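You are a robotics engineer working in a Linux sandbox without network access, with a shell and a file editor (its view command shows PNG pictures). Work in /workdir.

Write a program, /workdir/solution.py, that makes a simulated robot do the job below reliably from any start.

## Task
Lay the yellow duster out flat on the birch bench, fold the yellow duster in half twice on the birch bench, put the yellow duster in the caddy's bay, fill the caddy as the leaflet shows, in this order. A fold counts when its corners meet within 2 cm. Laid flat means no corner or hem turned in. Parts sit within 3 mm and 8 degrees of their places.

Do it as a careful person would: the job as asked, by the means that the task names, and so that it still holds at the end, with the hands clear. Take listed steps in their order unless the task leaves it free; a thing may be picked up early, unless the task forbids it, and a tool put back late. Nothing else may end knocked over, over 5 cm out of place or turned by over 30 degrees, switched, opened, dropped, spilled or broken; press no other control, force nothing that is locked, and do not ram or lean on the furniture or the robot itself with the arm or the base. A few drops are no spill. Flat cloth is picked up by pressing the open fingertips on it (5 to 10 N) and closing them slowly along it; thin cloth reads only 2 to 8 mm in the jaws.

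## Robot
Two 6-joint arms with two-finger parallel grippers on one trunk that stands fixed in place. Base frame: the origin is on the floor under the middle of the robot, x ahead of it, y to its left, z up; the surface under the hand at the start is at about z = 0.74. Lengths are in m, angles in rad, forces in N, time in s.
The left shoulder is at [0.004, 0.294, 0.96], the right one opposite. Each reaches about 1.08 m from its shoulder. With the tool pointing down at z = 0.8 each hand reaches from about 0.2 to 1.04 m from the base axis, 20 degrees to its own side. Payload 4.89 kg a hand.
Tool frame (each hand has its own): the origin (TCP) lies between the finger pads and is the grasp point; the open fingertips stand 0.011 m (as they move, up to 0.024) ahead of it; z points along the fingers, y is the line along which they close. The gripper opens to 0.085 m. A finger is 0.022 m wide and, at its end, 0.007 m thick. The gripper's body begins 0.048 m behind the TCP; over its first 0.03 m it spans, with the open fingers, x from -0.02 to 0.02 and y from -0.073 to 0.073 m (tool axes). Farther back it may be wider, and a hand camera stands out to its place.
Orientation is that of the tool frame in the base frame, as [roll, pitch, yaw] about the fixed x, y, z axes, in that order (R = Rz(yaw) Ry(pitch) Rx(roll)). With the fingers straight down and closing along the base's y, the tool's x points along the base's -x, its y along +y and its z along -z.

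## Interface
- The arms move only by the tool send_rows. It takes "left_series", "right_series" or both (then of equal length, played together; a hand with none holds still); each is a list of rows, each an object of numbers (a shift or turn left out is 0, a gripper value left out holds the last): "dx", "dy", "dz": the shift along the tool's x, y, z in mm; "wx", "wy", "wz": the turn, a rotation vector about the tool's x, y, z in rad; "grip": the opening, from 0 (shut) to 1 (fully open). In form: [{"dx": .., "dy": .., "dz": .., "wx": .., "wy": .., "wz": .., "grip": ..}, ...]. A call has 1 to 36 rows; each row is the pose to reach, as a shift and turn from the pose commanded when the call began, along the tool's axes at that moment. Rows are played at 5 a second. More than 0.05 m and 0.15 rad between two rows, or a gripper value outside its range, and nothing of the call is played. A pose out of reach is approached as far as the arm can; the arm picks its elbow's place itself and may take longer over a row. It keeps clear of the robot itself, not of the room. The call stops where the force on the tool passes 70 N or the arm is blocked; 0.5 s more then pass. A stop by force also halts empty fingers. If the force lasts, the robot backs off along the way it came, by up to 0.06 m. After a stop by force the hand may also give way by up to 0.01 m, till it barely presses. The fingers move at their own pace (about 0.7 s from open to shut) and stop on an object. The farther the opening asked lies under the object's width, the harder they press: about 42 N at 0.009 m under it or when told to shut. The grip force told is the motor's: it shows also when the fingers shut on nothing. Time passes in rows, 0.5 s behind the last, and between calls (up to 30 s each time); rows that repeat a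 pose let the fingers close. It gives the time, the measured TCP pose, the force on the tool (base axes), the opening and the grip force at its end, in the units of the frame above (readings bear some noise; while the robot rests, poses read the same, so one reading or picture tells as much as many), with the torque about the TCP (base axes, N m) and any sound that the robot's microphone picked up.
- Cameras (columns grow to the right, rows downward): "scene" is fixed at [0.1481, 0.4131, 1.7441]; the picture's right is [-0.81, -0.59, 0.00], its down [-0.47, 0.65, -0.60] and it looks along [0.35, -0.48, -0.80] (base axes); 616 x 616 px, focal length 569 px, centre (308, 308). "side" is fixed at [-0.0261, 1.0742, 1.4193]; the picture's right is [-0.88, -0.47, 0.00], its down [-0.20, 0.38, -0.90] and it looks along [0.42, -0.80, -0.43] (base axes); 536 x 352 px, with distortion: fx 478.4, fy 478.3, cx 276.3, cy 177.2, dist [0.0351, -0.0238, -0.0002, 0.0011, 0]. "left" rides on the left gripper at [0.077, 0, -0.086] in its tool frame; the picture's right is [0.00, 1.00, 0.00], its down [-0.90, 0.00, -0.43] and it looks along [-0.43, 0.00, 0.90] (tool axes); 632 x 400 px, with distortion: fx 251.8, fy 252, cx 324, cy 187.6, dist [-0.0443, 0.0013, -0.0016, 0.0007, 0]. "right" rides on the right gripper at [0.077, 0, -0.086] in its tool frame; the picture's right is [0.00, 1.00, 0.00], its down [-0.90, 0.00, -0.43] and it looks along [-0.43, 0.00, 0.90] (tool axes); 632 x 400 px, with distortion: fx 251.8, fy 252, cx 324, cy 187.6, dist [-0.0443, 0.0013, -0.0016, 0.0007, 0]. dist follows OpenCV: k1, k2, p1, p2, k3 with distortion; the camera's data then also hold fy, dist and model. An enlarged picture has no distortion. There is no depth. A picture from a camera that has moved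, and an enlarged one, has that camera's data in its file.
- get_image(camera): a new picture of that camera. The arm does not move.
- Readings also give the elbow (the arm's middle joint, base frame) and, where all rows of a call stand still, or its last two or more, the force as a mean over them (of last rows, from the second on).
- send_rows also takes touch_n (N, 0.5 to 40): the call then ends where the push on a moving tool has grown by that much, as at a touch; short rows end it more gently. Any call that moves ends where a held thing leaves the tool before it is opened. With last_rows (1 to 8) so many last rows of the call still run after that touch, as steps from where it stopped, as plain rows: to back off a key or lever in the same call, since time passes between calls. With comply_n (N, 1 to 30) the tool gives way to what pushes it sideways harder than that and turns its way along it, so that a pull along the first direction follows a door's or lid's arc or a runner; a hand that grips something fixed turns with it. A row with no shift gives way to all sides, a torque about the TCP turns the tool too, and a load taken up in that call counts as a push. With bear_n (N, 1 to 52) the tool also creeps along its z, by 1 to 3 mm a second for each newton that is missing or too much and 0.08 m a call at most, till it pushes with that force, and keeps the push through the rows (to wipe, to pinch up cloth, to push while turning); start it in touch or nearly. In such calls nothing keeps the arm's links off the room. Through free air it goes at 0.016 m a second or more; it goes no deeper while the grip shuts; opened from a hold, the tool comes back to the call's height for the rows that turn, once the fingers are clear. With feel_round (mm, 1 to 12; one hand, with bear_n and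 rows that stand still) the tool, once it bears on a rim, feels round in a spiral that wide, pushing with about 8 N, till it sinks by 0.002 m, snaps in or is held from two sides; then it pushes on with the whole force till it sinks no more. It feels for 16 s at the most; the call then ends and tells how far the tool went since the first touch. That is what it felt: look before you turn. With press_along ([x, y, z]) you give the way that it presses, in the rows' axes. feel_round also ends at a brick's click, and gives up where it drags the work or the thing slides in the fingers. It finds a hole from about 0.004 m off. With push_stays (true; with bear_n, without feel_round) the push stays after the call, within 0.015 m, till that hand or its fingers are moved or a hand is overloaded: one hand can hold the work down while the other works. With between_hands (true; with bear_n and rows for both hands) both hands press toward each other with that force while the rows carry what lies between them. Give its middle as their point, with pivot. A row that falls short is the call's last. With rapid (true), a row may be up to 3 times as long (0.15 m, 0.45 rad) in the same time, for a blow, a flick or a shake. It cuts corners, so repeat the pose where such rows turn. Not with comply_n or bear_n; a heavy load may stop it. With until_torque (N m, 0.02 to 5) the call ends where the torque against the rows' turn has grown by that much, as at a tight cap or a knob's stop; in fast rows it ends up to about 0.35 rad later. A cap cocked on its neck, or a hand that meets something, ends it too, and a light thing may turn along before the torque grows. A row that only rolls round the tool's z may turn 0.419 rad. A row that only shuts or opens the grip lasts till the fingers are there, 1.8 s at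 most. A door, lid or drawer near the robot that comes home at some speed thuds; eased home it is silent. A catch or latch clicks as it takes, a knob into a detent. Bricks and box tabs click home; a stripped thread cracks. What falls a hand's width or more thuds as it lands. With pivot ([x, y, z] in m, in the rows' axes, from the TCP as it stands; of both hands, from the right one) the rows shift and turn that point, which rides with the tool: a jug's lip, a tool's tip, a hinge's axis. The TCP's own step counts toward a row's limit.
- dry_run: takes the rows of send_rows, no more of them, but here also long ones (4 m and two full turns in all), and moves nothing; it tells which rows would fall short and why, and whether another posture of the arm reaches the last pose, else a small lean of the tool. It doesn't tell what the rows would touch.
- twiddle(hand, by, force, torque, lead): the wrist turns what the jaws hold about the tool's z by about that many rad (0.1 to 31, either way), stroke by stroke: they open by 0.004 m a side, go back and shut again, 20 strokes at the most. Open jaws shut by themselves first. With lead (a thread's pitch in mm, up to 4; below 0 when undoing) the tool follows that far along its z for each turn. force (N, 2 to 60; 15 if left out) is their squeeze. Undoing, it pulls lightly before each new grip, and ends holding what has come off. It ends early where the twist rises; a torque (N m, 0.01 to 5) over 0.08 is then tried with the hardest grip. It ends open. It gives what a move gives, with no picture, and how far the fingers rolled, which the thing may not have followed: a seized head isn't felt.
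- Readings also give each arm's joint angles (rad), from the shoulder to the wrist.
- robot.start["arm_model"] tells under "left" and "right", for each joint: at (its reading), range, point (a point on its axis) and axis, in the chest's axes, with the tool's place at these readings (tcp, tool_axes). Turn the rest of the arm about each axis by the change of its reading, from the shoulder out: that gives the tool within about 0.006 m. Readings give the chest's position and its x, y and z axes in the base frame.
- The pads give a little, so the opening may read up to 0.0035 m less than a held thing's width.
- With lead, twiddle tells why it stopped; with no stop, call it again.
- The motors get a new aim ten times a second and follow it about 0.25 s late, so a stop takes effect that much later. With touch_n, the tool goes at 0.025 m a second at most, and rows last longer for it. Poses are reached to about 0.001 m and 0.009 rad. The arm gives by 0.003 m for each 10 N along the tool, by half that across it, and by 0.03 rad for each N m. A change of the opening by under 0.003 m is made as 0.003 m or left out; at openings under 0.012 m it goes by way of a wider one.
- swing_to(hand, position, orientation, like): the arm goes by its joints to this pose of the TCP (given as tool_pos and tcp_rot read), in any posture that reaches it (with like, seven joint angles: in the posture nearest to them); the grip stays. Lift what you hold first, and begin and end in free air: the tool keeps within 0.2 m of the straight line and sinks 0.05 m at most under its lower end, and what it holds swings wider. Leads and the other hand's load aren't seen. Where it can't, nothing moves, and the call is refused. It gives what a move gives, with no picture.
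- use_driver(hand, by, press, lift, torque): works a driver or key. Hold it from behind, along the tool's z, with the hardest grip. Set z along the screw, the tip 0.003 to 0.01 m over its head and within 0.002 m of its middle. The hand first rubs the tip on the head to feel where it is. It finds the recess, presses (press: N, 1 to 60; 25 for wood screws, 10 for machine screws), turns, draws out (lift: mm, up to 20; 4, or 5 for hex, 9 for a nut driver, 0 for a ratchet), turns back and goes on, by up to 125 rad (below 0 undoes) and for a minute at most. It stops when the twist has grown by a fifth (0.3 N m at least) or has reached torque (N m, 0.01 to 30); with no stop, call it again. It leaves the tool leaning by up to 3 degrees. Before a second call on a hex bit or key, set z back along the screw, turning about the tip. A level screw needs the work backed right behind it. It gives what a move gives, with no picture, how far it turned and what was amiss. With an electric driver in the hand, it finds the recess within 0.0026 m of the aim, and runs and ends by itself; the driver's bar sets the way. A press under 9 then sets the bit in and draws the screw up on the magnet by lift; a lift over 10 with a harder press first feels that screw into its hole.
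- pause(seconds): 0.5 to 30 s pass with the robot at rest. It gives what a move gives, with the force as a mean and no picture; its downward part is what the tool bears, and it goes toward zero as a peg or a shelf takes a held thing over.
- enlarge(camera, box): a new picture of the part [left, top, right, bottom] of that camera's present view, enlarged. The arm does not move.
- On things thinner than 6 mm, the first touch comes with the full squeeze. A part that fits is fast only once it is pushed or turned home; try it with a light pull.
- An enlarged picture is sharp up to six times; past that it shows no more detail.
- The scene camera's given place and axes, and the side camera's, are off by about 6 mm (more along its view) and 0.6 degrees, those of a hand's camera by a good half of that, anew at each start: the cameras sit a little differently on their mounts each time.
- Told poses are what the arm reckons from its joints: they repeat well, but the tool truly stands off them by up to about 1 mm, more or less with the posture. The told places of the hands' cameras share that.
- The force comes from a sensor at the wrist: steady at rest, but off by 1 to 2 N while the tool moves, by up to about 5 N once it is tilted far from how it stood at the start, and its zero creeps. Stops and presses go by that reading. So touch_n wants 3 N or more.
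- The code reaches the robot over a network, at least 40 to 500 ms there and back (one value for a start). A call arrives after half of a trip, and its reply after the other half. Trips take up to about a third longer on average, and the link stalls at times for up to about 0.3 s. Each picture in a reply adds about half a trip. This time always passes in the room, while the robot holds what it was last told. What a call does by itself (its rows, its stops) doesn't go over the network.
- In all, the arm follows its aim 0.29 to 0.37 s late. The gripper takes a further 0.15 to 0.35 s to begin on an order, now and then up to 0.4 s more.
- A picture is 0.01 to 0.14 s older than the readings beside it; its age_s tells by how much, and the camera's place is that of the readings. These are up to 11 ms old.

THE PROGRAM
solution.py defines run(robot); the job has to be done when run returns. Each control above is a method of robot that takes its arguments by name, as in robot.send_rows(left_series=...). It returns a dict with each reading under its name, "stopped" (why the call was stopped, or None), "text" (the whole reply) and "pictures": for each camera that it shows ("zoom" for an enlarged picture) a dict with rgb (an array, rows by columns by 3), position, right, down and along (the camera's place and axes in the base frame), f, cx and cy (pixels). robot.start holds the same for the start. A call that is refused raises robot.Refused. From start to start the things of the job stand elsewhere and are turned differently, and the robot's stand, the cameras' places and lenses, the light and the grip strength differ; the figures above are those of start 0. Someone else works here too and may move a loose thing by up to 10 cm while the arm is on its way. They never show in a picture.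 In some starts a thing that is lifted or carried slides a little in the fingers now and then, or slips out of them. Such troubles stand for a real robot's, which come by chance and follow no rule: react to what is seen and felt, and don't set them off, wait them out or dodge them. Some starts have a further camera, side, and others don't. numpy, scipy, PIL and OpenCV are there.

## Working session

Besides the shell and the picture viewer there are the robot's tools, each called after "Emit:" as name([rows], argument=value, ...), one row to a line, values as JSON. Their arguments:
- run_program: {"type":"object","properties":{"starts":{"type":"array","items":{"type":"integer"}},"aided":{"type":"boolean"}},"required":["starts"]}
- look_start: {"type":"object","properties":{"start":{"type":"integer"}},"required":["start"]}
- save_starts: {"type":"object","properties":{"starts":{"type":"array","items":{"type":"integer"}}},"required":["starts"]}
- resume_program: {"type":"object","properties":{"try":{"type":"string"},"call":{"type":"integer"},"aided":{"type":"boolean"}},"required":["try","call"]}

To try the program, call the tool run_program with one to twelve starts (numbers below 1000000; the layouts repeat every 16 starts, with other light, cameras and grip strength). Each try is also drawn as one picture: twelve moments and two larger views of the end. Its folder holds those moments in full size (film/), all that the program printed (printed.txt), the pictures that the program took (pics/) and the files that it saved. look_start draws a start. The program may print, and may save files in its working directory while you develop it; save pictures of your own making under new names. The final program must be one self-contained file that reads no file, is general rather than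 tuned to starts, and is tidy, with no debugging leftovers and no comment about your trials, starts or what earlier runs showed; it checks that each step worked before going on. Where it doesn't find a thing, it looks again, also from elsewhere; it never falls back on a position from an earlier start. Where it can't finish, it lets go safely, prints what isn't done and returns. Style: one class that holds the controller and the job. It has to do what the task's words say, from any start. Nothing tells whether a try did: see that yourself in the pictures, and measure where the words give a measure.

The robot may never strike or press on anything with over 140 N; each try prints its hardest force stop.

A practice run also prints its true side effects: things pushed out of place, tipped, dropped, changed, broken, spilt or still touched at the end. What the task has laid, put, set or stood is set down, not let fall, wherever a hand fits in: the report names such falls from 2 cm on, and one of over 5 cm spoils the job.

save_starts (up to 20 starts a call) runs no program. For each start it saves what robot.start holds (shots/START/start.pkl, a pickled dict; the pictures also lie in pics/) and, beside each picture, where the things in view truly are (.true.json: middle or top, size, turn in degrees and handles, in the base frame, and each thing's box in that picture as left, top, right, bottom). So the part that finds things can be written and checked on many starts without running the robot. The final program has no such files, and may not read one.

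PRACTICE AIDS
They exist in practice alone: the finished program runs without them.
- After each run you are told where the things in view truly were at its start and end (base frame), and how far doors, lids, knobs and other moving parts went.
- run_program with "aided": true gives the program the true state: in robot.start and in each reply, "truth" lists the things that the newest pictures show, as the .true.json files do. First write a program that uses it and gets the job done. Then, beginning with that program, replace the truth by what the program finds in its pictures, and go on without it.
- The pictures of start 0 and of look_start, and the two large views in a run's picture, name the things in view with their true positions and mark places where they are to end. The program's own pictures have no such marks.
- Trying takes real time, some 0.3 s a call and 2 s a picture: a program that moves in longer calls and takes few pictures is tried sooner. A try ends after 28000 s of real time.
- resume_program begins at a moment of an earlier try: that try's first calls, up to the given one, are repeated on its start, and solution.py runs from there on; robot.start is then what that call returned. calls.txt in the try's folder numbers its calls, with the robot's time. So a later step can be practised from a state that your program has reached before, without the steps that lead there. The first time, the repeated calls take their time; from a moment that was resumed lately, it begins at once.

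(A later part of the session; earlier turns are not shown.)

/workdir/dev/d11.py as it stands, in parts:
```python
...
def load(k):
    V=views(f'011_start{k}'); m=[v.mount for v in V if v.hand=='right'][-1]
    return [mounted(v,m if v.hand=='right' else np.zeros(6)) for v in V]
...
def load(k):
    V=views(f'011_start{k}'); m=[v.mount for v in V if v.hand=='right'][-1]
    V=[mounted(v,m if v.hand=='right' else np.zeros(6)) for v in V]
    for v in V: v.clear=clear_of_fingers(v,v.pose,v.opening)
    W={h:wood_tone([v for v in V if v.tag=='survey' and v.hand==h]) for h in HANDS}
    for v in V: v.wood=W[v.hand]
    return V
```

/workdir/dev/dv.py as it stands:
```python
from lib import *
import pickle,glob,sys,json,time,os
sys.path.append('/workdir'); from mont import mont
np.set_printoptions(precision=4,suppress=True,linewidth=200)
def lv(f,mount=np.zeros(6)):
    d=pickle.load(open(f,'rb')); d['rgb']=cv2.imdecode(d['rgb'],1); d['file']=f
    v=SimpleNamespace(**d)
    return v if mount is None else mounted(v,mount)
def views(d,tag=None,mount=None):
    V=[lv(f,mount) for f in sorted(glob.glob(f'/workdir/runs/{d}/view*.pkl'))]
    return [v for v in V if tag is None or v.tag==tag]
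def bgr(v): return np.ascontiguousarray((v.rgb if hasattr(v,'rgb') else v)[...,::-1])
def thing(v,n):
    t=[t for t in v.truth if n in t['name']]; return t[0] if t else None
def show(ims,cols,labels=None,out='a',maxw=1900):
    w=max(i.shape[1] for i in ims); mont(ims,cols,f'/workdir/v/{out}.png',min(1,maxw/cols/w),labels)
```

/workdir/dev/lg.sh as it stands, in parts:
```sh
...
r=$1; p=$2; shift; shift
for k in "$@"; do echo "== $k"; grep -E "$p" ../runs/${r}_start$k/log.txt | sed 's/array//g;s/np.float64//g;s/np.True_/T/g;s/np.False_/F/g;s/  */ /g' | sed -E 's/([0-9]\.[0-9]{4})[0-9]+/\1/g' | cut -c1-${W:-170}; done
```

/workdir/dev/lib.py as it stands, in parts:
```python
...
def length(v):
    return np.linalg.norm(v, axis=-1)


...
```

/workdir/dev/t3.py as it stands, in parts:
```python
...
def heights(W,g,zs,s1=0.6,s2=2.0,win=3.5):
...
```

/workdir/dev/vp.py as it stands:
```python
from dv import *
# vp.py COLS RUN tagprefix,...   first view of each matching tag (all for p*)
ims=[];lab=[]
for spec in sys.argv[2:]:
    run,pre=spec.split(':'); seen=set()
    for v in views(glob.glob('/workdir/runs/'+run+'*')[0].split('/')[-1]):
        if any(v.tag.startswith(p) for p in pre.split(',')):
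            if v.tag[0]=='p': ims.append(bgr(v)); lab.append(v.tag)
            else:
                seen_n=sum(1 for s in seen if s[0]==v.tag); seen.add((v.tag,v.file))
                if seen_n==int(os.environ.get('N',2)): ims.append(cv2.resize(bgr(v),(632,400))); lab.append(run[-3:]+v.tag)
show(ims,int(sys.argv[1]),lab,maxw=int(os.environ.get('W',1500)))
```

View /workdir/v/a.png

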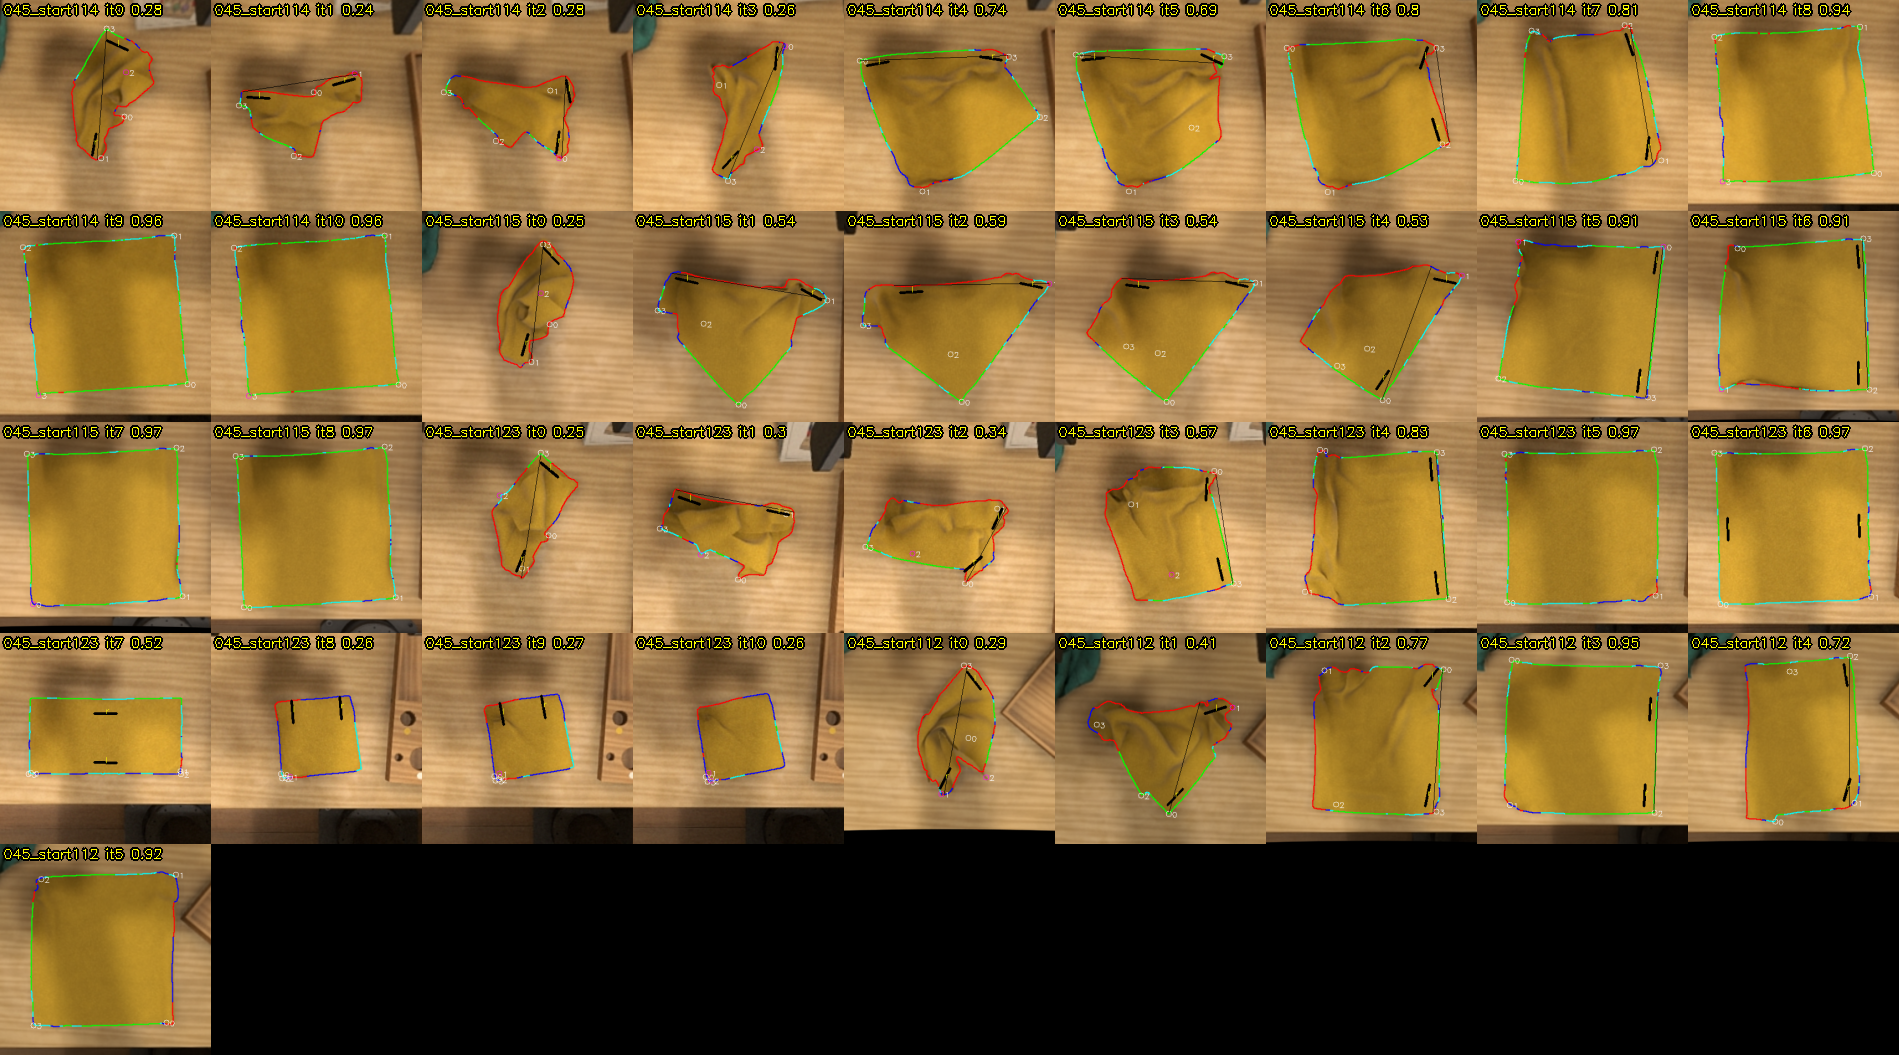

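```bash
cd /workdir/runs; for s in 115 114 123; do grep -E "SHAPE|hem |\] plan" 045_start$s/log.txt | cut -c1-150 | sed 's/sides.*TRUE//; s/np.float64//g' | head -26; echo; done
```

```text
[41 91] SHAPE it0 stage 0 area 0.251  open 0.25 half 95 quarter 213 top 52 cz 36 bay 0
[61 91] hem 0.158 [[0.556, 0.331], [0.772, 0.308]] 0.7947009321620591
[61 91] plan cost 0.7947009321620591 splay {'left': 0, 'right': 0.5} first -0.31084662310394756 line 1.5707963267948968 drag 0 [0.6611 0.271  0.746 ] 
[89 180] SHAPE it1 stage 0 area 0.527  open 0.54 half 227 quarter 307 top 28 cz 2 bay 0
[89 180] hem 0.314 [[0.451, 0.255], [0.641, 0.097]] None
[89 180] hem 0.209 [[0.451, 0.255], [0.667, 0.132]] None
[89 180] hem 0.201 [[0.451, 0.255], [0.676, 0.158]] None
[89 180] hem 0.195 [[0.484, 0.221], [0.641, 0.097]] None
[90 180] hem 0.188 [[0.641, 0.097], [0.687, 0.375]] -0.2977616635125083
[90 180] plan cost -0.2977616635125083 splay {'left': 0, 'right': 0} first 1.508174058460567 line 1.5707963267948966 drag 0 [0.658 0.271 0.746] course
[112 247] SHAPE it2 stage 0 area 0.577  open 0.59 half 225 quarter 344 top 29 cz 5 bay 0
[112 247] hem 0.338 [[0.46, 0.271], [0.671, 0.113]] None
[112 247] hem 0.228 [[0.46, 0.271], [0.633, 0.142]] None
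[112 247] hem 0.212 [[0.498, 0.242], [0.671, 0.113]] None
[112 247] hem 0.208 [[0.478, 0.298], [0.673, 0.114]] None
[112 247] hem 0.2 [[0.46, 0.271], [0.69, 0.17]] None
[112 247] hem 0.181 [[0.46, 0.271], [0.594, 0.17]] None
[112 247] hem 0.164 [[0.536, 0.213], [0.671, 0.113]] None
[113 247] hem 0.154 [[0.673, 0.114], [0.669, 0.393]] -0.30859038063214655
[113 247] plan cost -0.30859038063214655 splay {'left': 0, 'right': 0} first 1.6568174179102642 line 1.5707963267948968 drag 0 [0.658 0.271 0.746] cou
[135 320] SHAPE it3 stage 0 area 0.529  open 0.54 half 217 quarter 268 top 24 cz 3 bay 0
[135 320] hem 0.35 [[0.455, 0.297], [0.668, 0.14]] None
[135 320] hem 0.251 [[0.455, 0.297], [0.645, 0.152]] None
[135 320] hem 0.225 [[0.492, 0.267], [0.668, 0.14]] None
[135 320] hem 0.216 [[0.475, 0.327], [0.668, 0.14]] None
[135 320] hem 0.204 [[0.455, 0.297], [0.606, 0.179]] None

[41 81] SHAPE it0 stage 0 area 0.266  open 0.28 half 89 quarter 234 top 43 cz 24 bay 0
[41 81] hem 0.185 [[0.465, 0.332], [0.65, 0.235]] None
[54 81] hem 0.183 [[0.465, 0.332], [0.7, 0.315]] 0.6929430613132055
[54 81] plan cost 0.6929430613132055 splay {'left': 0, 'right': 0.5} first -0.23199404626884726 line 1.5707963267948961 drag 0 [0.5674 0.327  0.746 ] 
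[76 142] SHAPE it1 stage 0 area 0.224  open 0.24 half 134 quarter 217 top 37 cz 16 bay 0
[76 142] hem 0.147 [[0.444, 0.303], [0.594, 0.22]] None
[76 142] hem 0.119 [[0.444, 0.303], [0.546, 0.215]] None
[76 142] hem 0.116 [[0.447, 0.331], [0.594, 0.22]] None
[84 142] hem 0.11 [[0.594, 0.22], [0.562, 0.428]] -0.14942117035823915
[84 142] plan cost -0.14942117035823915 splay {'left': 0.25, 'right': 0.5} first 1.7817675563340656 line 1.5707963267948968 drag 0 [0.5698 0.327  0.74
[106 206] SHAPE it2 stage 0 area 0.268  open 0.28 half 129 quarter 240 top 33 cz 20 bay 0
[107 206] hem 0.158 [[0.439, 0.243], [0.587, 0.236]] 1.4570736018387276
[107 206] plan cost 1.4570736018387276 splay {'left': 0, 'right': 0.7} first -0.10171697758394886 line 1.5707963267948963 drag 0 [0.5808 0.327  0.746 
[129 269] SHAPE it3 stage 0 area 0.246  open 0.26 half 138 quarter 264 top 42 cz 9 bay 0
[130 269] hem 0.264 [[0.383, 0.368], [0.627, 0.267]] 0.6738604369034564
[130 269] plan cost 0.6738604369034564 splay {'left': 0, 'right': 0.5} first -0.3968385116616975 line 1.5707963267948968 drag 0 [0.5661 0.327  0.746 ]
[152 331] SHAPE it4 stage 0 area 0.733  open 0.74 half 262 quarter 341 top 36 cz 3 bay 0
[153 331] hem 0.206 [[0.582, 0.196], [0.573, 0.462]] -0.3107015791528682
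[153 331] plan cost -0.3107015791528682 splay {'left': 0, 'right': 0} first 1.6261197897177548 line 1.5707963267948966 drag 0 [0.5661 0.327  0.746 ] c
[175 389] SHAPE it5 stage 0 area 0.678  open 0.69 half 265 quarter 299 top 30 cz 3 bay 0
[178 389] hem 0.228 [[0.56, 0.192], [0.575, 0.456]] -0.318876664794712
[178 389] plan cost -0.318876664794712 splay {'left': 0, 'right': 0} first 1.5957599582609585 line 1.5707963267948963 drag 0 [0.5661 0.327  0.746 ] co
[200 446] SHAPE it6 stage 0 area 0.787  open 0.80 half 270 quarter 331 top 31 cz 3 bay 0
[201 446] hem 0.219 [[0.404, 0.173], [0.575, 0.197]] 0.48527383439998795
[201 446] plan cost 0.48527383439998795 splay {'left': 0, 'right': 0.7} first 0.27916842034746336 line 1.5707963267948961 drag 0 [0.5755 0.327  0.746 
[223 505] SHAPE it7 stage 0 area 0.801  open 0.81 half 266 quarter 343 top 30 cz 3 bay 0

[41 89] SHAPE it0 stage 0 area 0.242  open 0.25 half 107 quarter 212 top 43 cz 4 bay 0
[41 89] hem 0.213 [[0.436, 0.312], [0.608, 0.211]] None
[42 89] hem 0.2 [[0.436, 0.312], [0.659, 0.277]] 0.7468262294541682
[42 89] plan cost 0.7468262294541682 splay {'left': 0, 'right': 0.5} first -0.30936971998049506 line 1.5707963267948966 drag 0 [0.5702 0.308  0.746 ] 
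[64 156] SHAPE it1 stage 0 area 0.290  open 0.30 half 147 quarter 229 top 33 cz 4 bay 0
[65 156] hem 0.125 [[0.585, 0.174], [0.625, 0.387]] -0.19768251572569975
[65 156] plan cost -0.19768251572569975 splay {'left': 0, 'right': 0.5} first 1.4771168936843881 line 1.5707963267948963 drag 0 [0.5712 0.308  0.746 ]
[87 217] SHAPE it2 stage 0 area 0.332  open 0.34 half 147 quarter 248 top 35 cz 5 bay 0
[88 217] hem 0.139 [[0.434, 0.269], [0.568, 0.196]] 0.9625668527382556
[88 217] plan cost 0.9625668527382556 splay {'left': 0, 'right': 0.7} first -0.4036155529266015 line 1.5707963267948968 drag 0 [0.5815 0.308  0.746 ] 
[110 284] SHAPE it3 stage 0 area 0.566  open 0.57 half 162 quarter 234 top 34 cz 8 bay 0
[111 284] hem 0.279 [[0.418, 0.193], [0.613, 0.223]] 0.4934265885232694
[111 284] plan cost 0.4934265885232694 splay {'left': 0, 'right': 0.5} first 0.2442564552673855 line 1.5707963267948966 drag 0 [0.5736 0.308  0.746 ] 
[133 346] SHAPE it4 stage 0 area 0.828  open 0.83 half 259 quarter 355 top 26 cz 1 bay 0
[211 346] hem 0.383 [[0.33, 0.185], [0.593, 0.206]] 0.429000588374107
[211 346] plan cost 0.429000588374107 splay {'left': 0, 'right': 0.25} first 0.07225644458946343 line 1.5707963267948966 drag 0 [0.5681 0.308  0.746 ]
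[233 437] SHAPE it5 stage 0 area 0.971  open 0.97 half 268 quarter 383 top 13 cz 1 bay 0
[253 484] SHAPE it6 stage 1 area 0.973  open 0.97 half 272 quarter 384 top 8 cz 1 bay 0
[254 484] plan cost -0.31485834789090644 splay {'left': 0, 'right': 0} first 1.5965045970003207 line 1.5707963267948966 drag 0 [0.4525 0.308  0.752 ] 
[274 538] SHAPE it7 stage 2 area 0.497  open 0.52 half 5 quarter 275 top 10 cz 3 bay 0
[275 538] plan cost 0.4737817928317639 splay {'left': 0, 'right': 0.25} first 3.1412392355470344 line 1.5707963267948966 drag 0 [0.4525 0.243  0.75  ]
[300 597] SHAPE it8 stage 3 area 0.258  open 0.26 half 8 quarter 17 top 13 cz 4 bay 0
[301 597] plan cost -1.3483360641973392 splay {'left': 0, 'right': 0.25} first 1.6508726419534105 line 1.4938810281563994 drag 6.20627000854109 [ 0.59
[320 672] SHAPE it9 stage 3 area 0.257  open 0.27 half 11 quarter 15 top 16 cz 5 bay 0
[321 672] plan cost -1.2441140470416736 splay {'left': 0, 'right': 0.25} first 1.736025694387786 line 1.4934588253318797 drag 6.2058478057165685 [ 0.5
[340 748] SHAPE it10 stage 3 area 0.253  open 0.26 half 9 quarter 16 top 17 cz 5 bay 0
```

```bash
cd /workdir/dev; python3 - <<'E'
from dv import *
np.set_printoptions(precision=0)
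for s,its in ((113,(5,6,7)),(120,(4,5,6)),(116,(3,4)),(117,(3,4)),(118,(6,7)),(119,(4,5)),(121,(5,6)),(123,(6,7)),(122,(9,10))):
    for it in its:
        tag,steps,t,d=pickle.load(open('/workdir/runs/045_start%d/shape_it%d.pkl'%(s,it),'rb'))
        c=np.array(t['own_corners']); hh=[1000*np.percentile(d.heights[length(d.cells-p)<0.022],80) for p in d.tips]
        print(s,it,' '.join('(%.0f,%.0f,%.0f)'%tuple((p-[0,0,.74])*1000) for p in c),'| seen h',' '.join('(%.0f,%.0f):%.0f'%(*p*1000,h) for p,h in zip(d.tips,hh)))
E
N=1 python3 vp.py 3 045_start113:it6,it7 045_start120:it5,it6 045_start122:it9,it10
```

```text
113 5 (694,124,1) (671,383,1) (412,394,4) (418,117,4) | seen h (675,391):5 (412,390):2 (419,118):2 (689,124):4
113 6 (694,124,1) (671,384,1) (413,394,4) (417,117,4) | seen h (675,392):6 (412,388):3 (417,118):2 (687,124):51
113 7 (422,129,1) (440,392,7) (427,405,14) (425,130,5) | seen h (558,404):2 (425,404):10 (424,131):5 (559,129):2
120 4 (627,404,1) (357,378,11) (372,109,1) (642,131,1) | seen h (626,401):3 (356,378):5 (374,113):4 (640,131):3
120 5 (627,404,1) (356,379,10) (372,109,1) (644,131,1) | seen h (626,400):4 (355,380):6 (373,114):4 (642,132):3
120 6 (373,425,4) (377,415,12) (375,145,2) (373,151,1) | seen h (509,422):3 (374,422):7 (376,147):4 (510,149):4
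116 3 (410,162,2) (680,167,1) (679,440,1) (408,436,7) | seen h (674,442):3 (408,438):5 (410,168):2 (679,176):3
116 4 (425,97,2) (427,100,1) (425,372,1) (429,372,8) | seen h (559,377):5 (426,373):6 (425,102):3 (559,105):3
117 3 (412,443,2) (437,168,4) (699,189,1) (682,459,1) | seen h (682,455):3 (414,439):2 (437,172):3 (698,189):3
117 4 (428,461,6) (431,186,6) (433,184,1) (428,456,1) | seen h (562,455):2 (429,459):4 (432,185):4 (560,187):7
118 6 (303,475,2) (312,203,1) (585,215,1) (572,488,4) | seen h (570,487):33 (303,474):2 (312,208):2 (583,217):2
118 7 (326,472,4) (327,204,7) (325,203,6) (324,476,2) | seen h (457,479):2 (323,474):6 (325,204):6 (459,207):3
119 4 (635,166,2) (618,437,2) (346,420,1) (364,145,1) | seen h (617,432):2 (346,418):1 (362,149):3 (629,165):48
119 5 (370,163,1) (370,434,1) (370,435,2) (372,160,2) | seen h (370,434):3 (370,162):4 (503,159):2 (505,432):2
121 5 (680,415,2) (407,399,4) (426,124,1) (695,147,1) | seen h (674,417):3 (405,398):4 (426,130):6 (685,148):2
121 6 (426,418,1) (429,414,5) (430,138,1) (424,143,1) | seen h (425,417):6 (426,145):7 (557,140):3 (559,414):3
123 6 (312,429,1) (325,157,1) (593,168,1) (585,440,1) | seen h (582,438):3 (314,427):4 (326,162):9 (585,167):3
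123 7 (331,444,3) (334,174,2) (329,173,1) (329,448,1) | seen h (465,444):2 (330,444):5 (331,174):9 (464,172):3
122 9 (302,450,1) (321,180,5) (593,194,4) (577,465,1) | seen h (572,464):4 (304,448):3 (323,182):49 (591,195):4
122 10 (263,380,-1) (324,160,38) (588,172,4) (533,436,1) | seen h (528,434):5 (266,378):17 (321,147):29 (587,172):6
```

View /workdir/v/a.png

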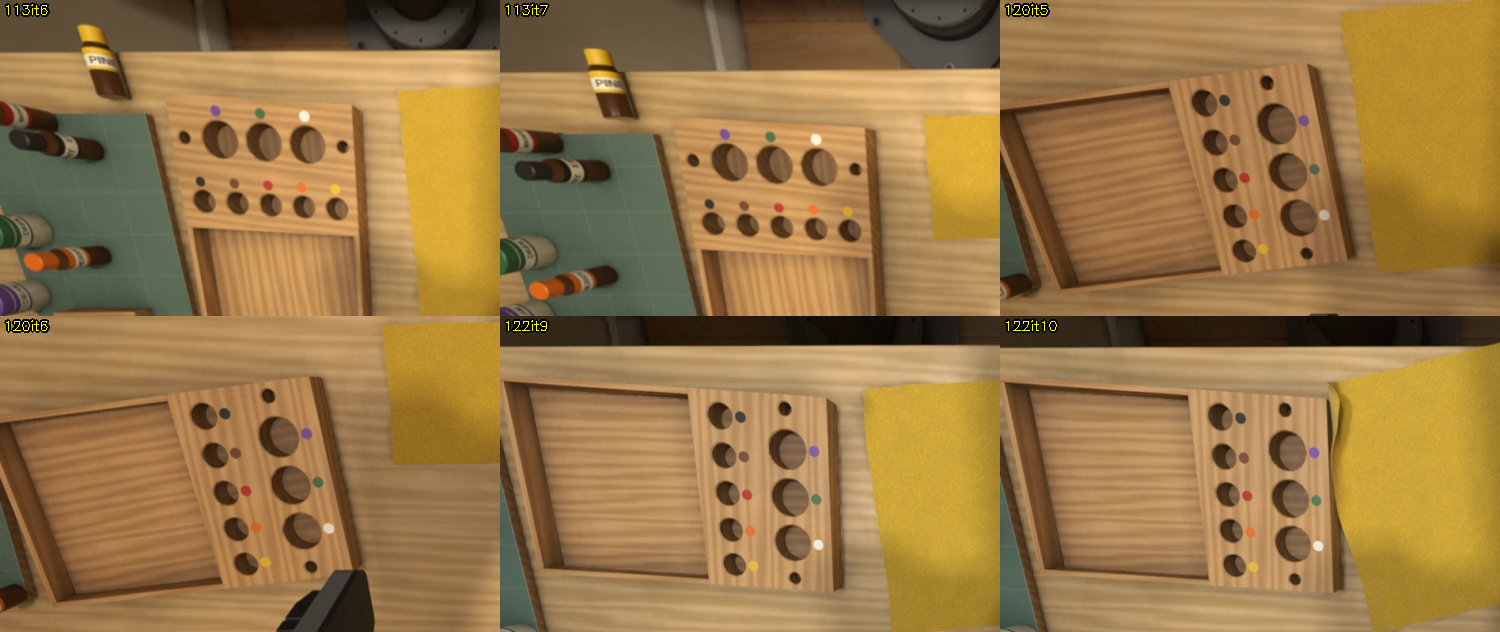

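```bash
cd /workdir/dev; cat src/70_fill.py src/90_run.py; sed -n 1,75p src/40_parts.py
```

```text
    # ------------------------------------------------------------ finding the parts

    def floor(self, places, reach=0.008):
        """These places, each at the height of what a part would rest on there."""
        tops = [(self.caddy, self.caddy[2], np.add(CADDY_HALF, reach), CADDY_TOP),
                (on_caddy(self.caddy, BAY_MIDDLE), self.caddy[2], np.subtract(BAY_HALF, 0.012), BAY_FLOOR + 0.008)]
        if self.board is not None:
            tops.insert(0, (self.board, self.board[2], np.add(BOARD_HALF, reach), BOARD_TOP))
        heights = BENCH
        for middle, yaw, half, top in tops:
            heights = np.where(np.all(np.abs(turned(places[..., :2] - middle[:2], -yaw)) < half, -1), top, heights)
        return at_height(places, heights)

    def spot_parts(self, views, parts, low, high):
        """Give those of the parts their poses that the views show in a rectangle of the bench; returns the rest."""
        cells = self.floor(plan_grid(np.maximum(low, self.corner), high, 0.003).reshape(-1, 2))
        hulls = [hull.points for hull in self.blocks.values()]
        hulls += [box_round(part.foot + UP * part.kind.height / 2, (part.kind.radius, part.kind.radius, part.kind.height / 2))
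                  for part in self.parts if part.seated]
        for view, points in itertools.product(views, hulls):
            hide(view, points)
        for hull in self.blocks.values():
            cells = cells[hull_gap(cells, hull.equations) > 0.012]
        offers, rest = [], list(parts)
        for kind in (BOTTLE, JAR, BRUSH):
            alike = [part for part in parts if part.kind is kind]
            for foot, axis, fits, edges in search_parts(views, cells, kind, [part.paint for part in alike]) if alike else []:
                offers += [(fit ** 2 * edges, part, foot, axis) for fit, part in zip(fits, alike) if fit * min(edges / 0.33, 1) > 0.5]
        for fit, part, foot, axis in sorted(offers, key=lambda offer: -offer[0]):
            spine = foot + np.linspace(0.2, 0.8, 7)[:, None] * part.kind.height * axis
            if part in rest and all(cylinder_gap(spine, other.foot, other.axis, other.kind.height, other.kind.radius).min() > 0.003
                                    for other in parts if other not in rest):
                part.foot, part.axis, part.fit = foot, axis, fit
                rest.remove(part)
        return rest

    def find_parts(self, wanted=None):
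        """Look for the board and for the parts that aren't in their sockets; farther afield till the wanted one is found."""
        missing = [part for part in self.parts if not part.seated]
        for number, offset in enumerate(((0.2, 0.3), (0.2, 0.62), (0.42, 0.25), (0.2, 0.9))):
            near = self.corner + offset
            slants = turned(np.array([(0.25, -0.3), (-0.2, -0.3), (0.05, 0.15)]), -0.8 * number) + (0.1 * number, 0)
            views = self.look_round("right", at_height(near, BENCH + 0.02), (0.23, 0.27, 0), 0.52, slants)
            if number == 0:
                grid = at_height(plan_grid(near - 0.25, near + 0.3, 0.003), BOARD_TOP)
                board, fit = find_rectangle(views, grid, "board", BOARD_HALF)
                self.board = board if fit > 0.4 else self.board
                for part in missing:
                    part.foot = None
            missing = self.spot_parts(views, missing, near - 0.26, near + 0.28)
            self.parts_log(number)
            if wanted not in missing:
                return True
        return False

    def inspect(self, part):
        """Measure a part's pose from close by; tells whether it is still where it was seen."""
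        kind, middle = part.kind, part.foot + part.axis * part.kind.height / 2
        views = self.look_round("right", middle, (0.06, 0.06, 0.01), 0.28, ((0.3, -0.3), (-0.3, -0.3)))
        if self.spot_parts(views, [part], middle[:2] - 0.02, middle[:2] + 0.02):
            return False
        seen = part.foot + part.axis * kind.height / 2
        if length(seen[:2] - middle[:2]) > 0.014:
            return False
        resting = self.floor(seen, 0) + UP * kind.radius
        if part.axis[2] == 1 and kind is not BRUSH:
            top = part.foot + UP * kind.height
            view, = self.look_round("right", top, (0.04, 0.04, 0), 0.19, [(0, 0)])
            if colour_fits([view], kind, [part.paint], part.foot[None], UP[None])[0, 0] < 0.4:
                return False
            top = sharpen_pose([view], kind, part.foot, UP)[0] + UP * kind.height
            part.foot = centre_of_rings(view, top, kind.rings[-1][1]) - UP * kind.height
        elif abs(part.axis[2]) < 0.15 and length(seen - resting) < 0.004:
            part.axis = at_height(unit(part.axis[:2]), 0)
            part.foot = resting - part.axis * kind.height / 2
        return True

    # ------------------------------------------------------------ handling the parts

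    def crowding(self, poses, opening, but=None):
        """For poses that the right hand comes down to, a cost that grows as it gets near things; infinite if it touches."""
        gaps = np.min([self.gaps("right", raised(poses, rise), opening, but) for rise in (0, 0.015, 0.035)], 0)
        scales = 0.003 + 0.15 * self.balls("right", poses[0], opening)[1]
        return np.where(gaps.min(1) > 0, np.exp(-np.maximum(gaps, 0) / scales).sum(1), np.inf)

    def grasps(self, part, leans=(0.0,)):
        """The poses and openings at which the hand can take a part, the best first.

        What stands is taken along its axis; what lies is taken with the hand leaning toward its top by one of the leans.
        """
        kind, choices = part.kind, []
        if part.axis[2] > 0.9:
            for yaw, higher, lean in itertools.product(np.arange(24) * np.pi / 12, (0, 0.006), (0, -0.2, 0.2, -0.4, 0.4)):
                tip = part.foot + (kind.grip + higher * (kind is not BRUSH)) * part.axis
                choices.append((tip_pose(tip, yaw, lean_along(-part.axis) + lean * way(yaw), 2 * kind.radius),
                                100 * higher + 10 * abs(lean)))
        else:
            toward, pitch = unit(part.axis[:2]), np.arcsin(part.axis[2])
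            for lean, shift, turn, depth in itertools.product(leans, (-0.003, -0.009, 0.003), (0, np.pi), (0.012, 0.004)):
                lean, spot = lean - pitch, part.foot + (kind.grip + shift) * part.axis
                lowest = self.floor(spot, -0.01)[2] + 0.002 + 0.011 * abs(np.sin(lean))
                tip = spot - min(depth, (spot[2] - lowest) / np.cos(lean)) * at_height(np.sin(lean) * toward, np.cos(lean))
                choices.append((tip_pose(tip, heading(toward) + turn, -lean * toward, 2 * kind.radius),
                                3 * abs(lean + pitch - leans[0]) + 50 * abs(shift + 0.003) - 100 * depth))
        poses, costs = map(np.array, zip(*choices))
        poses = self.unwound("right", poses)
        costs = costs + 0.1 * np.abs(poses[:, 3] - self.pan("right", poses))
        costs += sum(8 * (length((poses - pose) * (10, 10, 10, 1, 1, 1)) < 0.35) for pose in part.tried)
        spares = (0.016, 0.009)
        costs = np.array([costs + self.crowding(poses, 2 * kind.radius + spare, part) + 0.02 / spare for spare in spares])
        order = zip(*np.unravel_index(np.argsort(costs, axis=None), costs.shape))
        return [(poses[k], 2 * kind.radius + spares[n]) for n, k in order if costs[n, k] < np.inf]

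    @staticmethod
    def load_of(part, pose):
        """How a part sits in a hand that shuts on it at this pose."""
        axes = axes_of(pose)
        return SimpleNamespace(part=part, foot=(part.foot - pose[:3]) @ axes * (1, 0, 1), axis=unit(part.axis @ axes * (1, 0, 1)),
                               taken=pose, back=part.axis if part.axis[2] > 0.9 else UP)

    def placings(self, load, feet, yaws, upright=True):
        """The poses that have a load's foot at each of these places, with each of these yaws, upright or lying."""
        lean = np.arctan2(-load.axis[0], -load.axis[2])
        lean = lean if upright else lean - np.sign(lean) * np.pi / 2
        poses = np.array([pose_of(foot, yaw, lean * way(yaw)) for foot in feet for yaw in yaws])
        poses[:, :3] -= axes_of(poses) @ load.foot
        return self.unwound("right", poses)

    def free_placing(self, load, upright):
        """The pose that stands a load on a free spot of the bench, or lays it there ready to be stood up; or None."""
        part, kind = load.part, load.part.kind
        spots = at_height(plan_grid(self.corner + 0.08, self.corner + (0.5, 1.0), 0.03).reshape(-1, 2), BENCH + 0.005)
        spots = spots[self.room_gap(spots, part) > (0.04 if upright else kind.height + 0.02)]
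        spots = spots[np.argsort(length(spots - load.taken[:3]))[:60]] + UP * (kind.radius * (not upright) - 0.005)
        poses = self.placings(load, spots, np.arange(12) * np.pi / 6, upright)
        costs = (self.crowding(poses, 2 * kind.radius + 0.016, part) + 10 * length(poses[:, :2] - load.taken[:2])
                 + 0.5 * np.abs(poses[:, 3] - load.taken[3]))
        tops = axes_of(poses) @ load.axis
        tips = poses[:, :3] + axes_of(poses) @ load.foot + (kind.grip - 0.003) * tops
        nexts = [tip_pose(tip, heading(top) * (not upright), -0.85 * top[:2], 2 * kind.radius) for tip, top in zip(tips, tops)]
        costs += self.crowding(self.unwound("right", nexts), 2 * kind.radius + 0.016, part) - 2 * tops[:, 0]
        return poses[np.argmin(costs)] if costs.min() < np.inf else None

    def holds_load(self):
        return self.load is not None and self.width("right") > 0.004

    def lower(self, pose, speed):
        """Bring the right hand gently to a pose; tells whether it touched something."""
        self.aim["right"] = self.measured("right")
        return bool(self.move({"right": pose}, speed, touch_n=5))

    def take(self, part, pose, opening):
        """Come down on a part, grip it and lift it off."""
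        load, kind = self.load_of(part, pose), part.kind
        rise = (kind.height - kind.grip if part.axis[2] > 0.9 else 2 * kind.radius + kind.height * part.axis[2]) + 0.012
        part.tried.append(pose)
        self.travel({"right": raised(pose, rise, load.back)}, opening)
        if not self.lower(pose, 0.025) and length(self.measured("right")[:3] - pose[:3]) < 0.003:
            self.set_grip(["right"], [0, 0])
            self.st("right", "gripped")
            if abs(self.width("right") - 2 * kind.radius + 0.001) < 0.004:
                self.load, part.foot = self.load_of(part, self.measured("right")), None
                return self.move({"right": raised(pose, 0.04 if kind is BRUSH else 0.012, load.back)}, 0.06)
        self.st("right", "missed")
        self.release(opening, rise, load.back)
        raise RuntimeError("the hand missed a part")

    def release(self, opening, rise, back=UP):
        self.set_grip(["right"], [opening] * 2)
        self.load = None
        self.move({"right": raised(self.aim["right"], rise, back)}, 0.1)

    def set_down(self, pose, back=UP, rise=0.015):
        """Carry the load to a pose, lower it till it touches and let it go."""
        load, kind = self.load, self.load.part.kind
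        self.travel({"right": raised(pose, rise, back)})
        self.lower(raised(pose, -0.006, back), 0.012)
        self.st("right", "set down")
        pose = self.measured("right")
        axis = axes_of(pose) @ load.axis
        load.part.foot, load.part.axis = pose[:3] + axes_of(pose) @ load.foot, UP if axis[2] > 0.98 else axis
        self.release(2 * kind.radius + 0.012, kind.height - kind.grip + 0.02, back)

    def turn_up(self, part):
        """Stand a lying part on the bench; where the hand can't lean far enough for that, lay it somewhere better."""
        for leans, upright in (((0.85, 0.7, 1.0, 1.1, 0.6), True), ((0.0, 0.3, -0.3, 0.55, -0.55), False)):
            for pose, opening in self.grasps(part, leans)[:12:2]:
                goal = self.free_placing(self.load_of(part, pose), upright)
                if goal is not None:
                    self.log("turn up", upright, pose, goal)
                    self.take(part, pose, opening)
                    return self.set_down(goal)
        raise RuntimeError("a part lies where the hand can't take it")

    def socket_pose(self, load):
        """The best pose that has a load in its socket, or None."""
        part, turns = load.part, np.arange(24) * np.pi / 12
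        poses = self.placings(load, [on_caddy(self.caddy, part.socket, SOCKET_FLOOR)], self.caddy[2] + turns)
        held, self.load = self.load, None
        costs = (self.crowding(poses, 2 * part.kind.radius + 0.012, part) + np.abs(np.sin(turns))
                 + 0.3 * np.abs(poses[:, 3] - self.pan("right", poses)))
        self.load = held
        return poses[np.argmin(costs)] if costs.min() < np.inf else None

    def insert(self, part):
        """Take a part and put it in its socket."""
        leans = (0.85, 0.7, 1.0, 0.6)
        grasp = next((grasp for grasp in self.grasps(part, leans) if self.socket_pose(self.load_of(part, grasp[0])) is not None), None)
        if grasp is None:
            raise RuntimeError("there is no room for the hand at a part or its socket")
        self.take(part, *grasp)
        depth = CADDY_TOP - SOCKET_FLOOR
        for rise in (0.02, 0.02, 0.07, 0.02, 0.12, 0.02):
            goal = self.socket_pose(self.load)
            self.travel({"right": raised(goal, depth + rise)})
            sighting = self.sight_caddy(self.look("right", on_caddy(self.caddy, DOT_PLACES * 1.1 + (0, 0.01))))
            self.log("hover", rise, sighting and sighting[1], self.caddy)
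            if sighting and rise < 0.05 and length((self.socket_pose(self.load) - goal)[:3]) < 0.008:
                break
        else:
            raise RuntimeError("the socket isn't to be seen")
        goal = self.socket_pose(self.load)
        self.aim["right"] = self.measured("right")
        self.move({"right": raised(goal, depth + 0.006)}, 0.05)
        self.st("right", "over")
        self.lower(raised(goal, -0.005), 0.012)
        self.st("right", "in %s" % ((self.measured("right") - goal)[:3] * 1000))
        for sunk, options in ((0.002, {}), (depth - 0.008, {"feel_round": 4}), (0.002, {})):
            if self.measured("right")[2] > goal[2] + sunk and self.holds_load():
                self.set_grip(["right"], [0] * 14, bear_n=11, press_along=(-UP @ axes_of(goal)).tolist(), **options)
                self.st("right", "felt %s %s" % (options, (self.measured("right") - goal)[:3] * 1000))
        if self.measured("right")[2] > goal[2] + depth / 2 or not self.holds_load():
            self.move({"right": raised(goal, depth + 0.02)}, 0.05)
            raise RuntimeError("a part doesn't go into its socket")
        self.release(2 * part.kind.radius + 0.01, part.kind.height - part.kind.grip + 0.02)
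        part.seated = True
        self.put_caddy(self.caddy)
        self.check_sockets()

    def check_sockets(self):
        """Look at the caddy, and strike off the parts that don't stand in their sockets."""
        seated = [part for part in self.parts if part.seated]
        slants = turned(np.array([(0.15, 0.35), (-0.15, -0.35)]), self.caddy[2])
        views = self.look_round("right", on_caddy(self.caddy, (0, -0.1)), (0.11, 0.11, 0.02), 0.32, slants)
        if not any([self.sight_caddy(view) for view in views]):
            self.log("caddy unseen")
        self.log("sockets", np.array([colour_fits(views, part.kind, [part.paint], part.foot[None], UP[None], 0.022)[0, 0] for part in seated]).round(2),
                 np.array([length(sharpen_pose(views, part.kind, part.foot, UP)[0] - part.foot) * 1000 for part in seated]).round(1))

    def put_back(self):
        """Leave the right hand empty and clear of things, with its load back where it came from."""
        self.move({"right": raised(self.aim["right"], 0.015)}, 0.05)
        if self.holds_load():
            self.set_down(self.load.taken, self.load.back, 0.04)
        self.load = None

    def seat(self, part):
        """Get a part into its socket, from wherever and however it is; tells whether that worked."""
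        for _ in range(9):
            try:
                if part.foot is None and not self.find_parts(part):
                    return False
                found = self.inspect(part)
                self.part_log(part, found)
                if not found:
                    part.foot = None
                elif part.axis[2] < 0.9 and part.kind is not BRUSH:
                    self.turn_up(part)
                else:
                    self.insert(part)
                    if part.seated:
                        return True
            except RuntimeError as trouble:
                self.log("TROUBLE", trouble)
                self.put_back()
                part.foot = None
        return False


def run(robot):
    CaddyJob(robot).run()


# ---------------------------------------------------------------- the parts

# Each kind is round. bands: (height over the foot, radius, paint), with None for the part's own colour;
# rings: (height, radius) of edges that run round it; grip: how far over the foot the fingertips take it.
BOTTLE = SimpleNamespace(height=0.066, radius=0.012, body="amber", grip=0.029,
                         bands=[(0.005, 0.012, "amber"), (0.012, 0.012, "amber"), (0.020, 0.012, "amber"),
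                                (0.029, 0.012, "white"), (0.036, 0.012, "white"), (0.0415, 0.012, None),
                                (0.055, 0.0093, None), (0.062, 0.0093, None)],
                         rings=[(0.0005, 0.0118), (0.0267, 0.012), (0.0383, 0.012), (0.0655, 0.0091)])
JAR = SimpleNamespace(height=0.045, radius=0.0194, body="cream", grip=0.027,
                      bands=[(0.004, 0.0188, "cream"), (0.010, 0.0188, "cream"), (0.016, 0.0188, "cream"),
                             (0.025, 0.019, "white"), (0.032, 0.019, None), (0.038, 0.0194, None), (0.042, 0.0194, None)],
                      rings=[(0.0005, 0.0185), (0.019, 0.019), (0.0345, 0.019), (0.0445, 0.0192)])
BRUSH = SimpleNamespace(height=0.121, radius=0.006, body="brush", grip=0.058,
                        bands=[(z, 0.006, None) for z in np.linspace(0.03, 0.075, 8)], rings=[(0.087, 0.0048)])
# In the leaflet's order: colour, kind and the socket's place on the caddy.
PARTS = ([(paint, BOTTLE, (0.038 * (k - 2), -0.0558))
          for k, paint in enumerate(("pine", "cherry", "mahogany", "walnut", "ebony"))]
         + [(paint, JAR, (0.048 * (k - 1), -0.1228)) for k, paint in enumerate(("white", "dark", "gilt"))]
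         + [("brush", BRUSH, (x, -0.1228)) for x in (-0.0868, 0.0868)])


def frames_toward(view, feet, axes):
    """For round things, the axis and the directions to their front and their side, as a view has them; and the sight."""
    sight = unit(view.eye - feet - 0.03 * axes)
    side = unit(np.cross(axes, sight))
    return np.stack([axes, np.cross(side, axes), side], -2), sight


def colour_fits(views, kind, paints, feet, axes, hidden=0.0):
    """From 0 to 1, for each of the paints and each pose: how well the views show such a part there."""
    bands = [band for band in kind.bands if band[0] > hidden]
    spots = [((z, r * np.cos(turn), r * np.sin(turn)), paint or "own", 1) for z, r, paint in bands for turn in (-0.7, 0, 0.7)]
    spots += [((z, 0, side * (kind.radius + 0.005)), "beside", 2) for z, _, _ in bands[1::2] for side in (-1, 1)]
    if kind is not BRUSH:
        spots += [((kind.height, *(0.6 * bands[-1][1] * way(turn))), "own", 0) for turn in np.arange(6) * np.pi / 3]
    local, regions, faces = map(np.array, zip(*spots))
    shown, weights = [], []
    for view in views:
        frames, sight = frames_toward(view, feet, axes)
        shown.append(chances(view, feet[:, None] + local @ frames, [kind.body, "white", *paints]))
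        facing = np.maximum(np.sum(frames * sight[:, None], -1), 0) ** 3 + (0, 0, 0.5)
        weights.append(facing[:, faces] * ~np.isnan(shown[-1][0]))
    (body, white, *owns), weights = np.nan_to_num(np.swapaxes(shown, 0, 1)), np.array(weights)

    def share(values, region):
        inside = weights * (regions == region)
        return (np.sum(values * inside, (0, 2)) + 0.3 * (region != "own")) / (np.sum(inside, (0, 2)) + 0.4)

    common = [share(values, region) for values, region in ((body, kind.body), (white, "white")) if region in regions]
    return np.array([np.prod([*common, share(own, "own") ** 2, share(1 - np.maximum(body, own), "beside")], 0)
                     ** (1 / (len(common) + 3)) for own in owns])


def settle(fit, middle, axis):
    """Improve a pose by trying others round it, and tell its fit; what stands upright stays so."""
    random = np.random.default_rng(0)
    spreads = np.array([0.002, 0.002, 0, 0, 0, 0] if axis[2] == 1 else [0.003, 0.003, 0.004, 0.15, 0.15, 0.15])
    for scale in (1, 1, 0.7, 0.5, 0.3):
        noise = np.vstack([np.zeros(6), random.normal(size=(50, 6)) * scale * spreads])
        middles, axes = middle + noise[:, :3], unit(axis + noise[:, 3:])
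        best = np.argsort(-fit(middles, axes))[:4]
        middle, axis = middles[best].mean(0), unit(axes[best].mean(0))
    return fit(middle[None], axis[None])[0], middle, axis


def search_parts(views, floor, kind, paints):
    """Where parts of a kind seem to stand or lie on the floor's cells: foot, axis, fits by paint and fit of the edges."""
    def fit(middles, axes):
        return colour_fits(views, kind, paints, middles - axes * kind.height / 2, axes).max(0)

    found = []
    for rise, choices in ((kind.height / 2, [UP]), (kind.radius, at_height(way(np.arange(20) * np.pi / 10), 0))):
```

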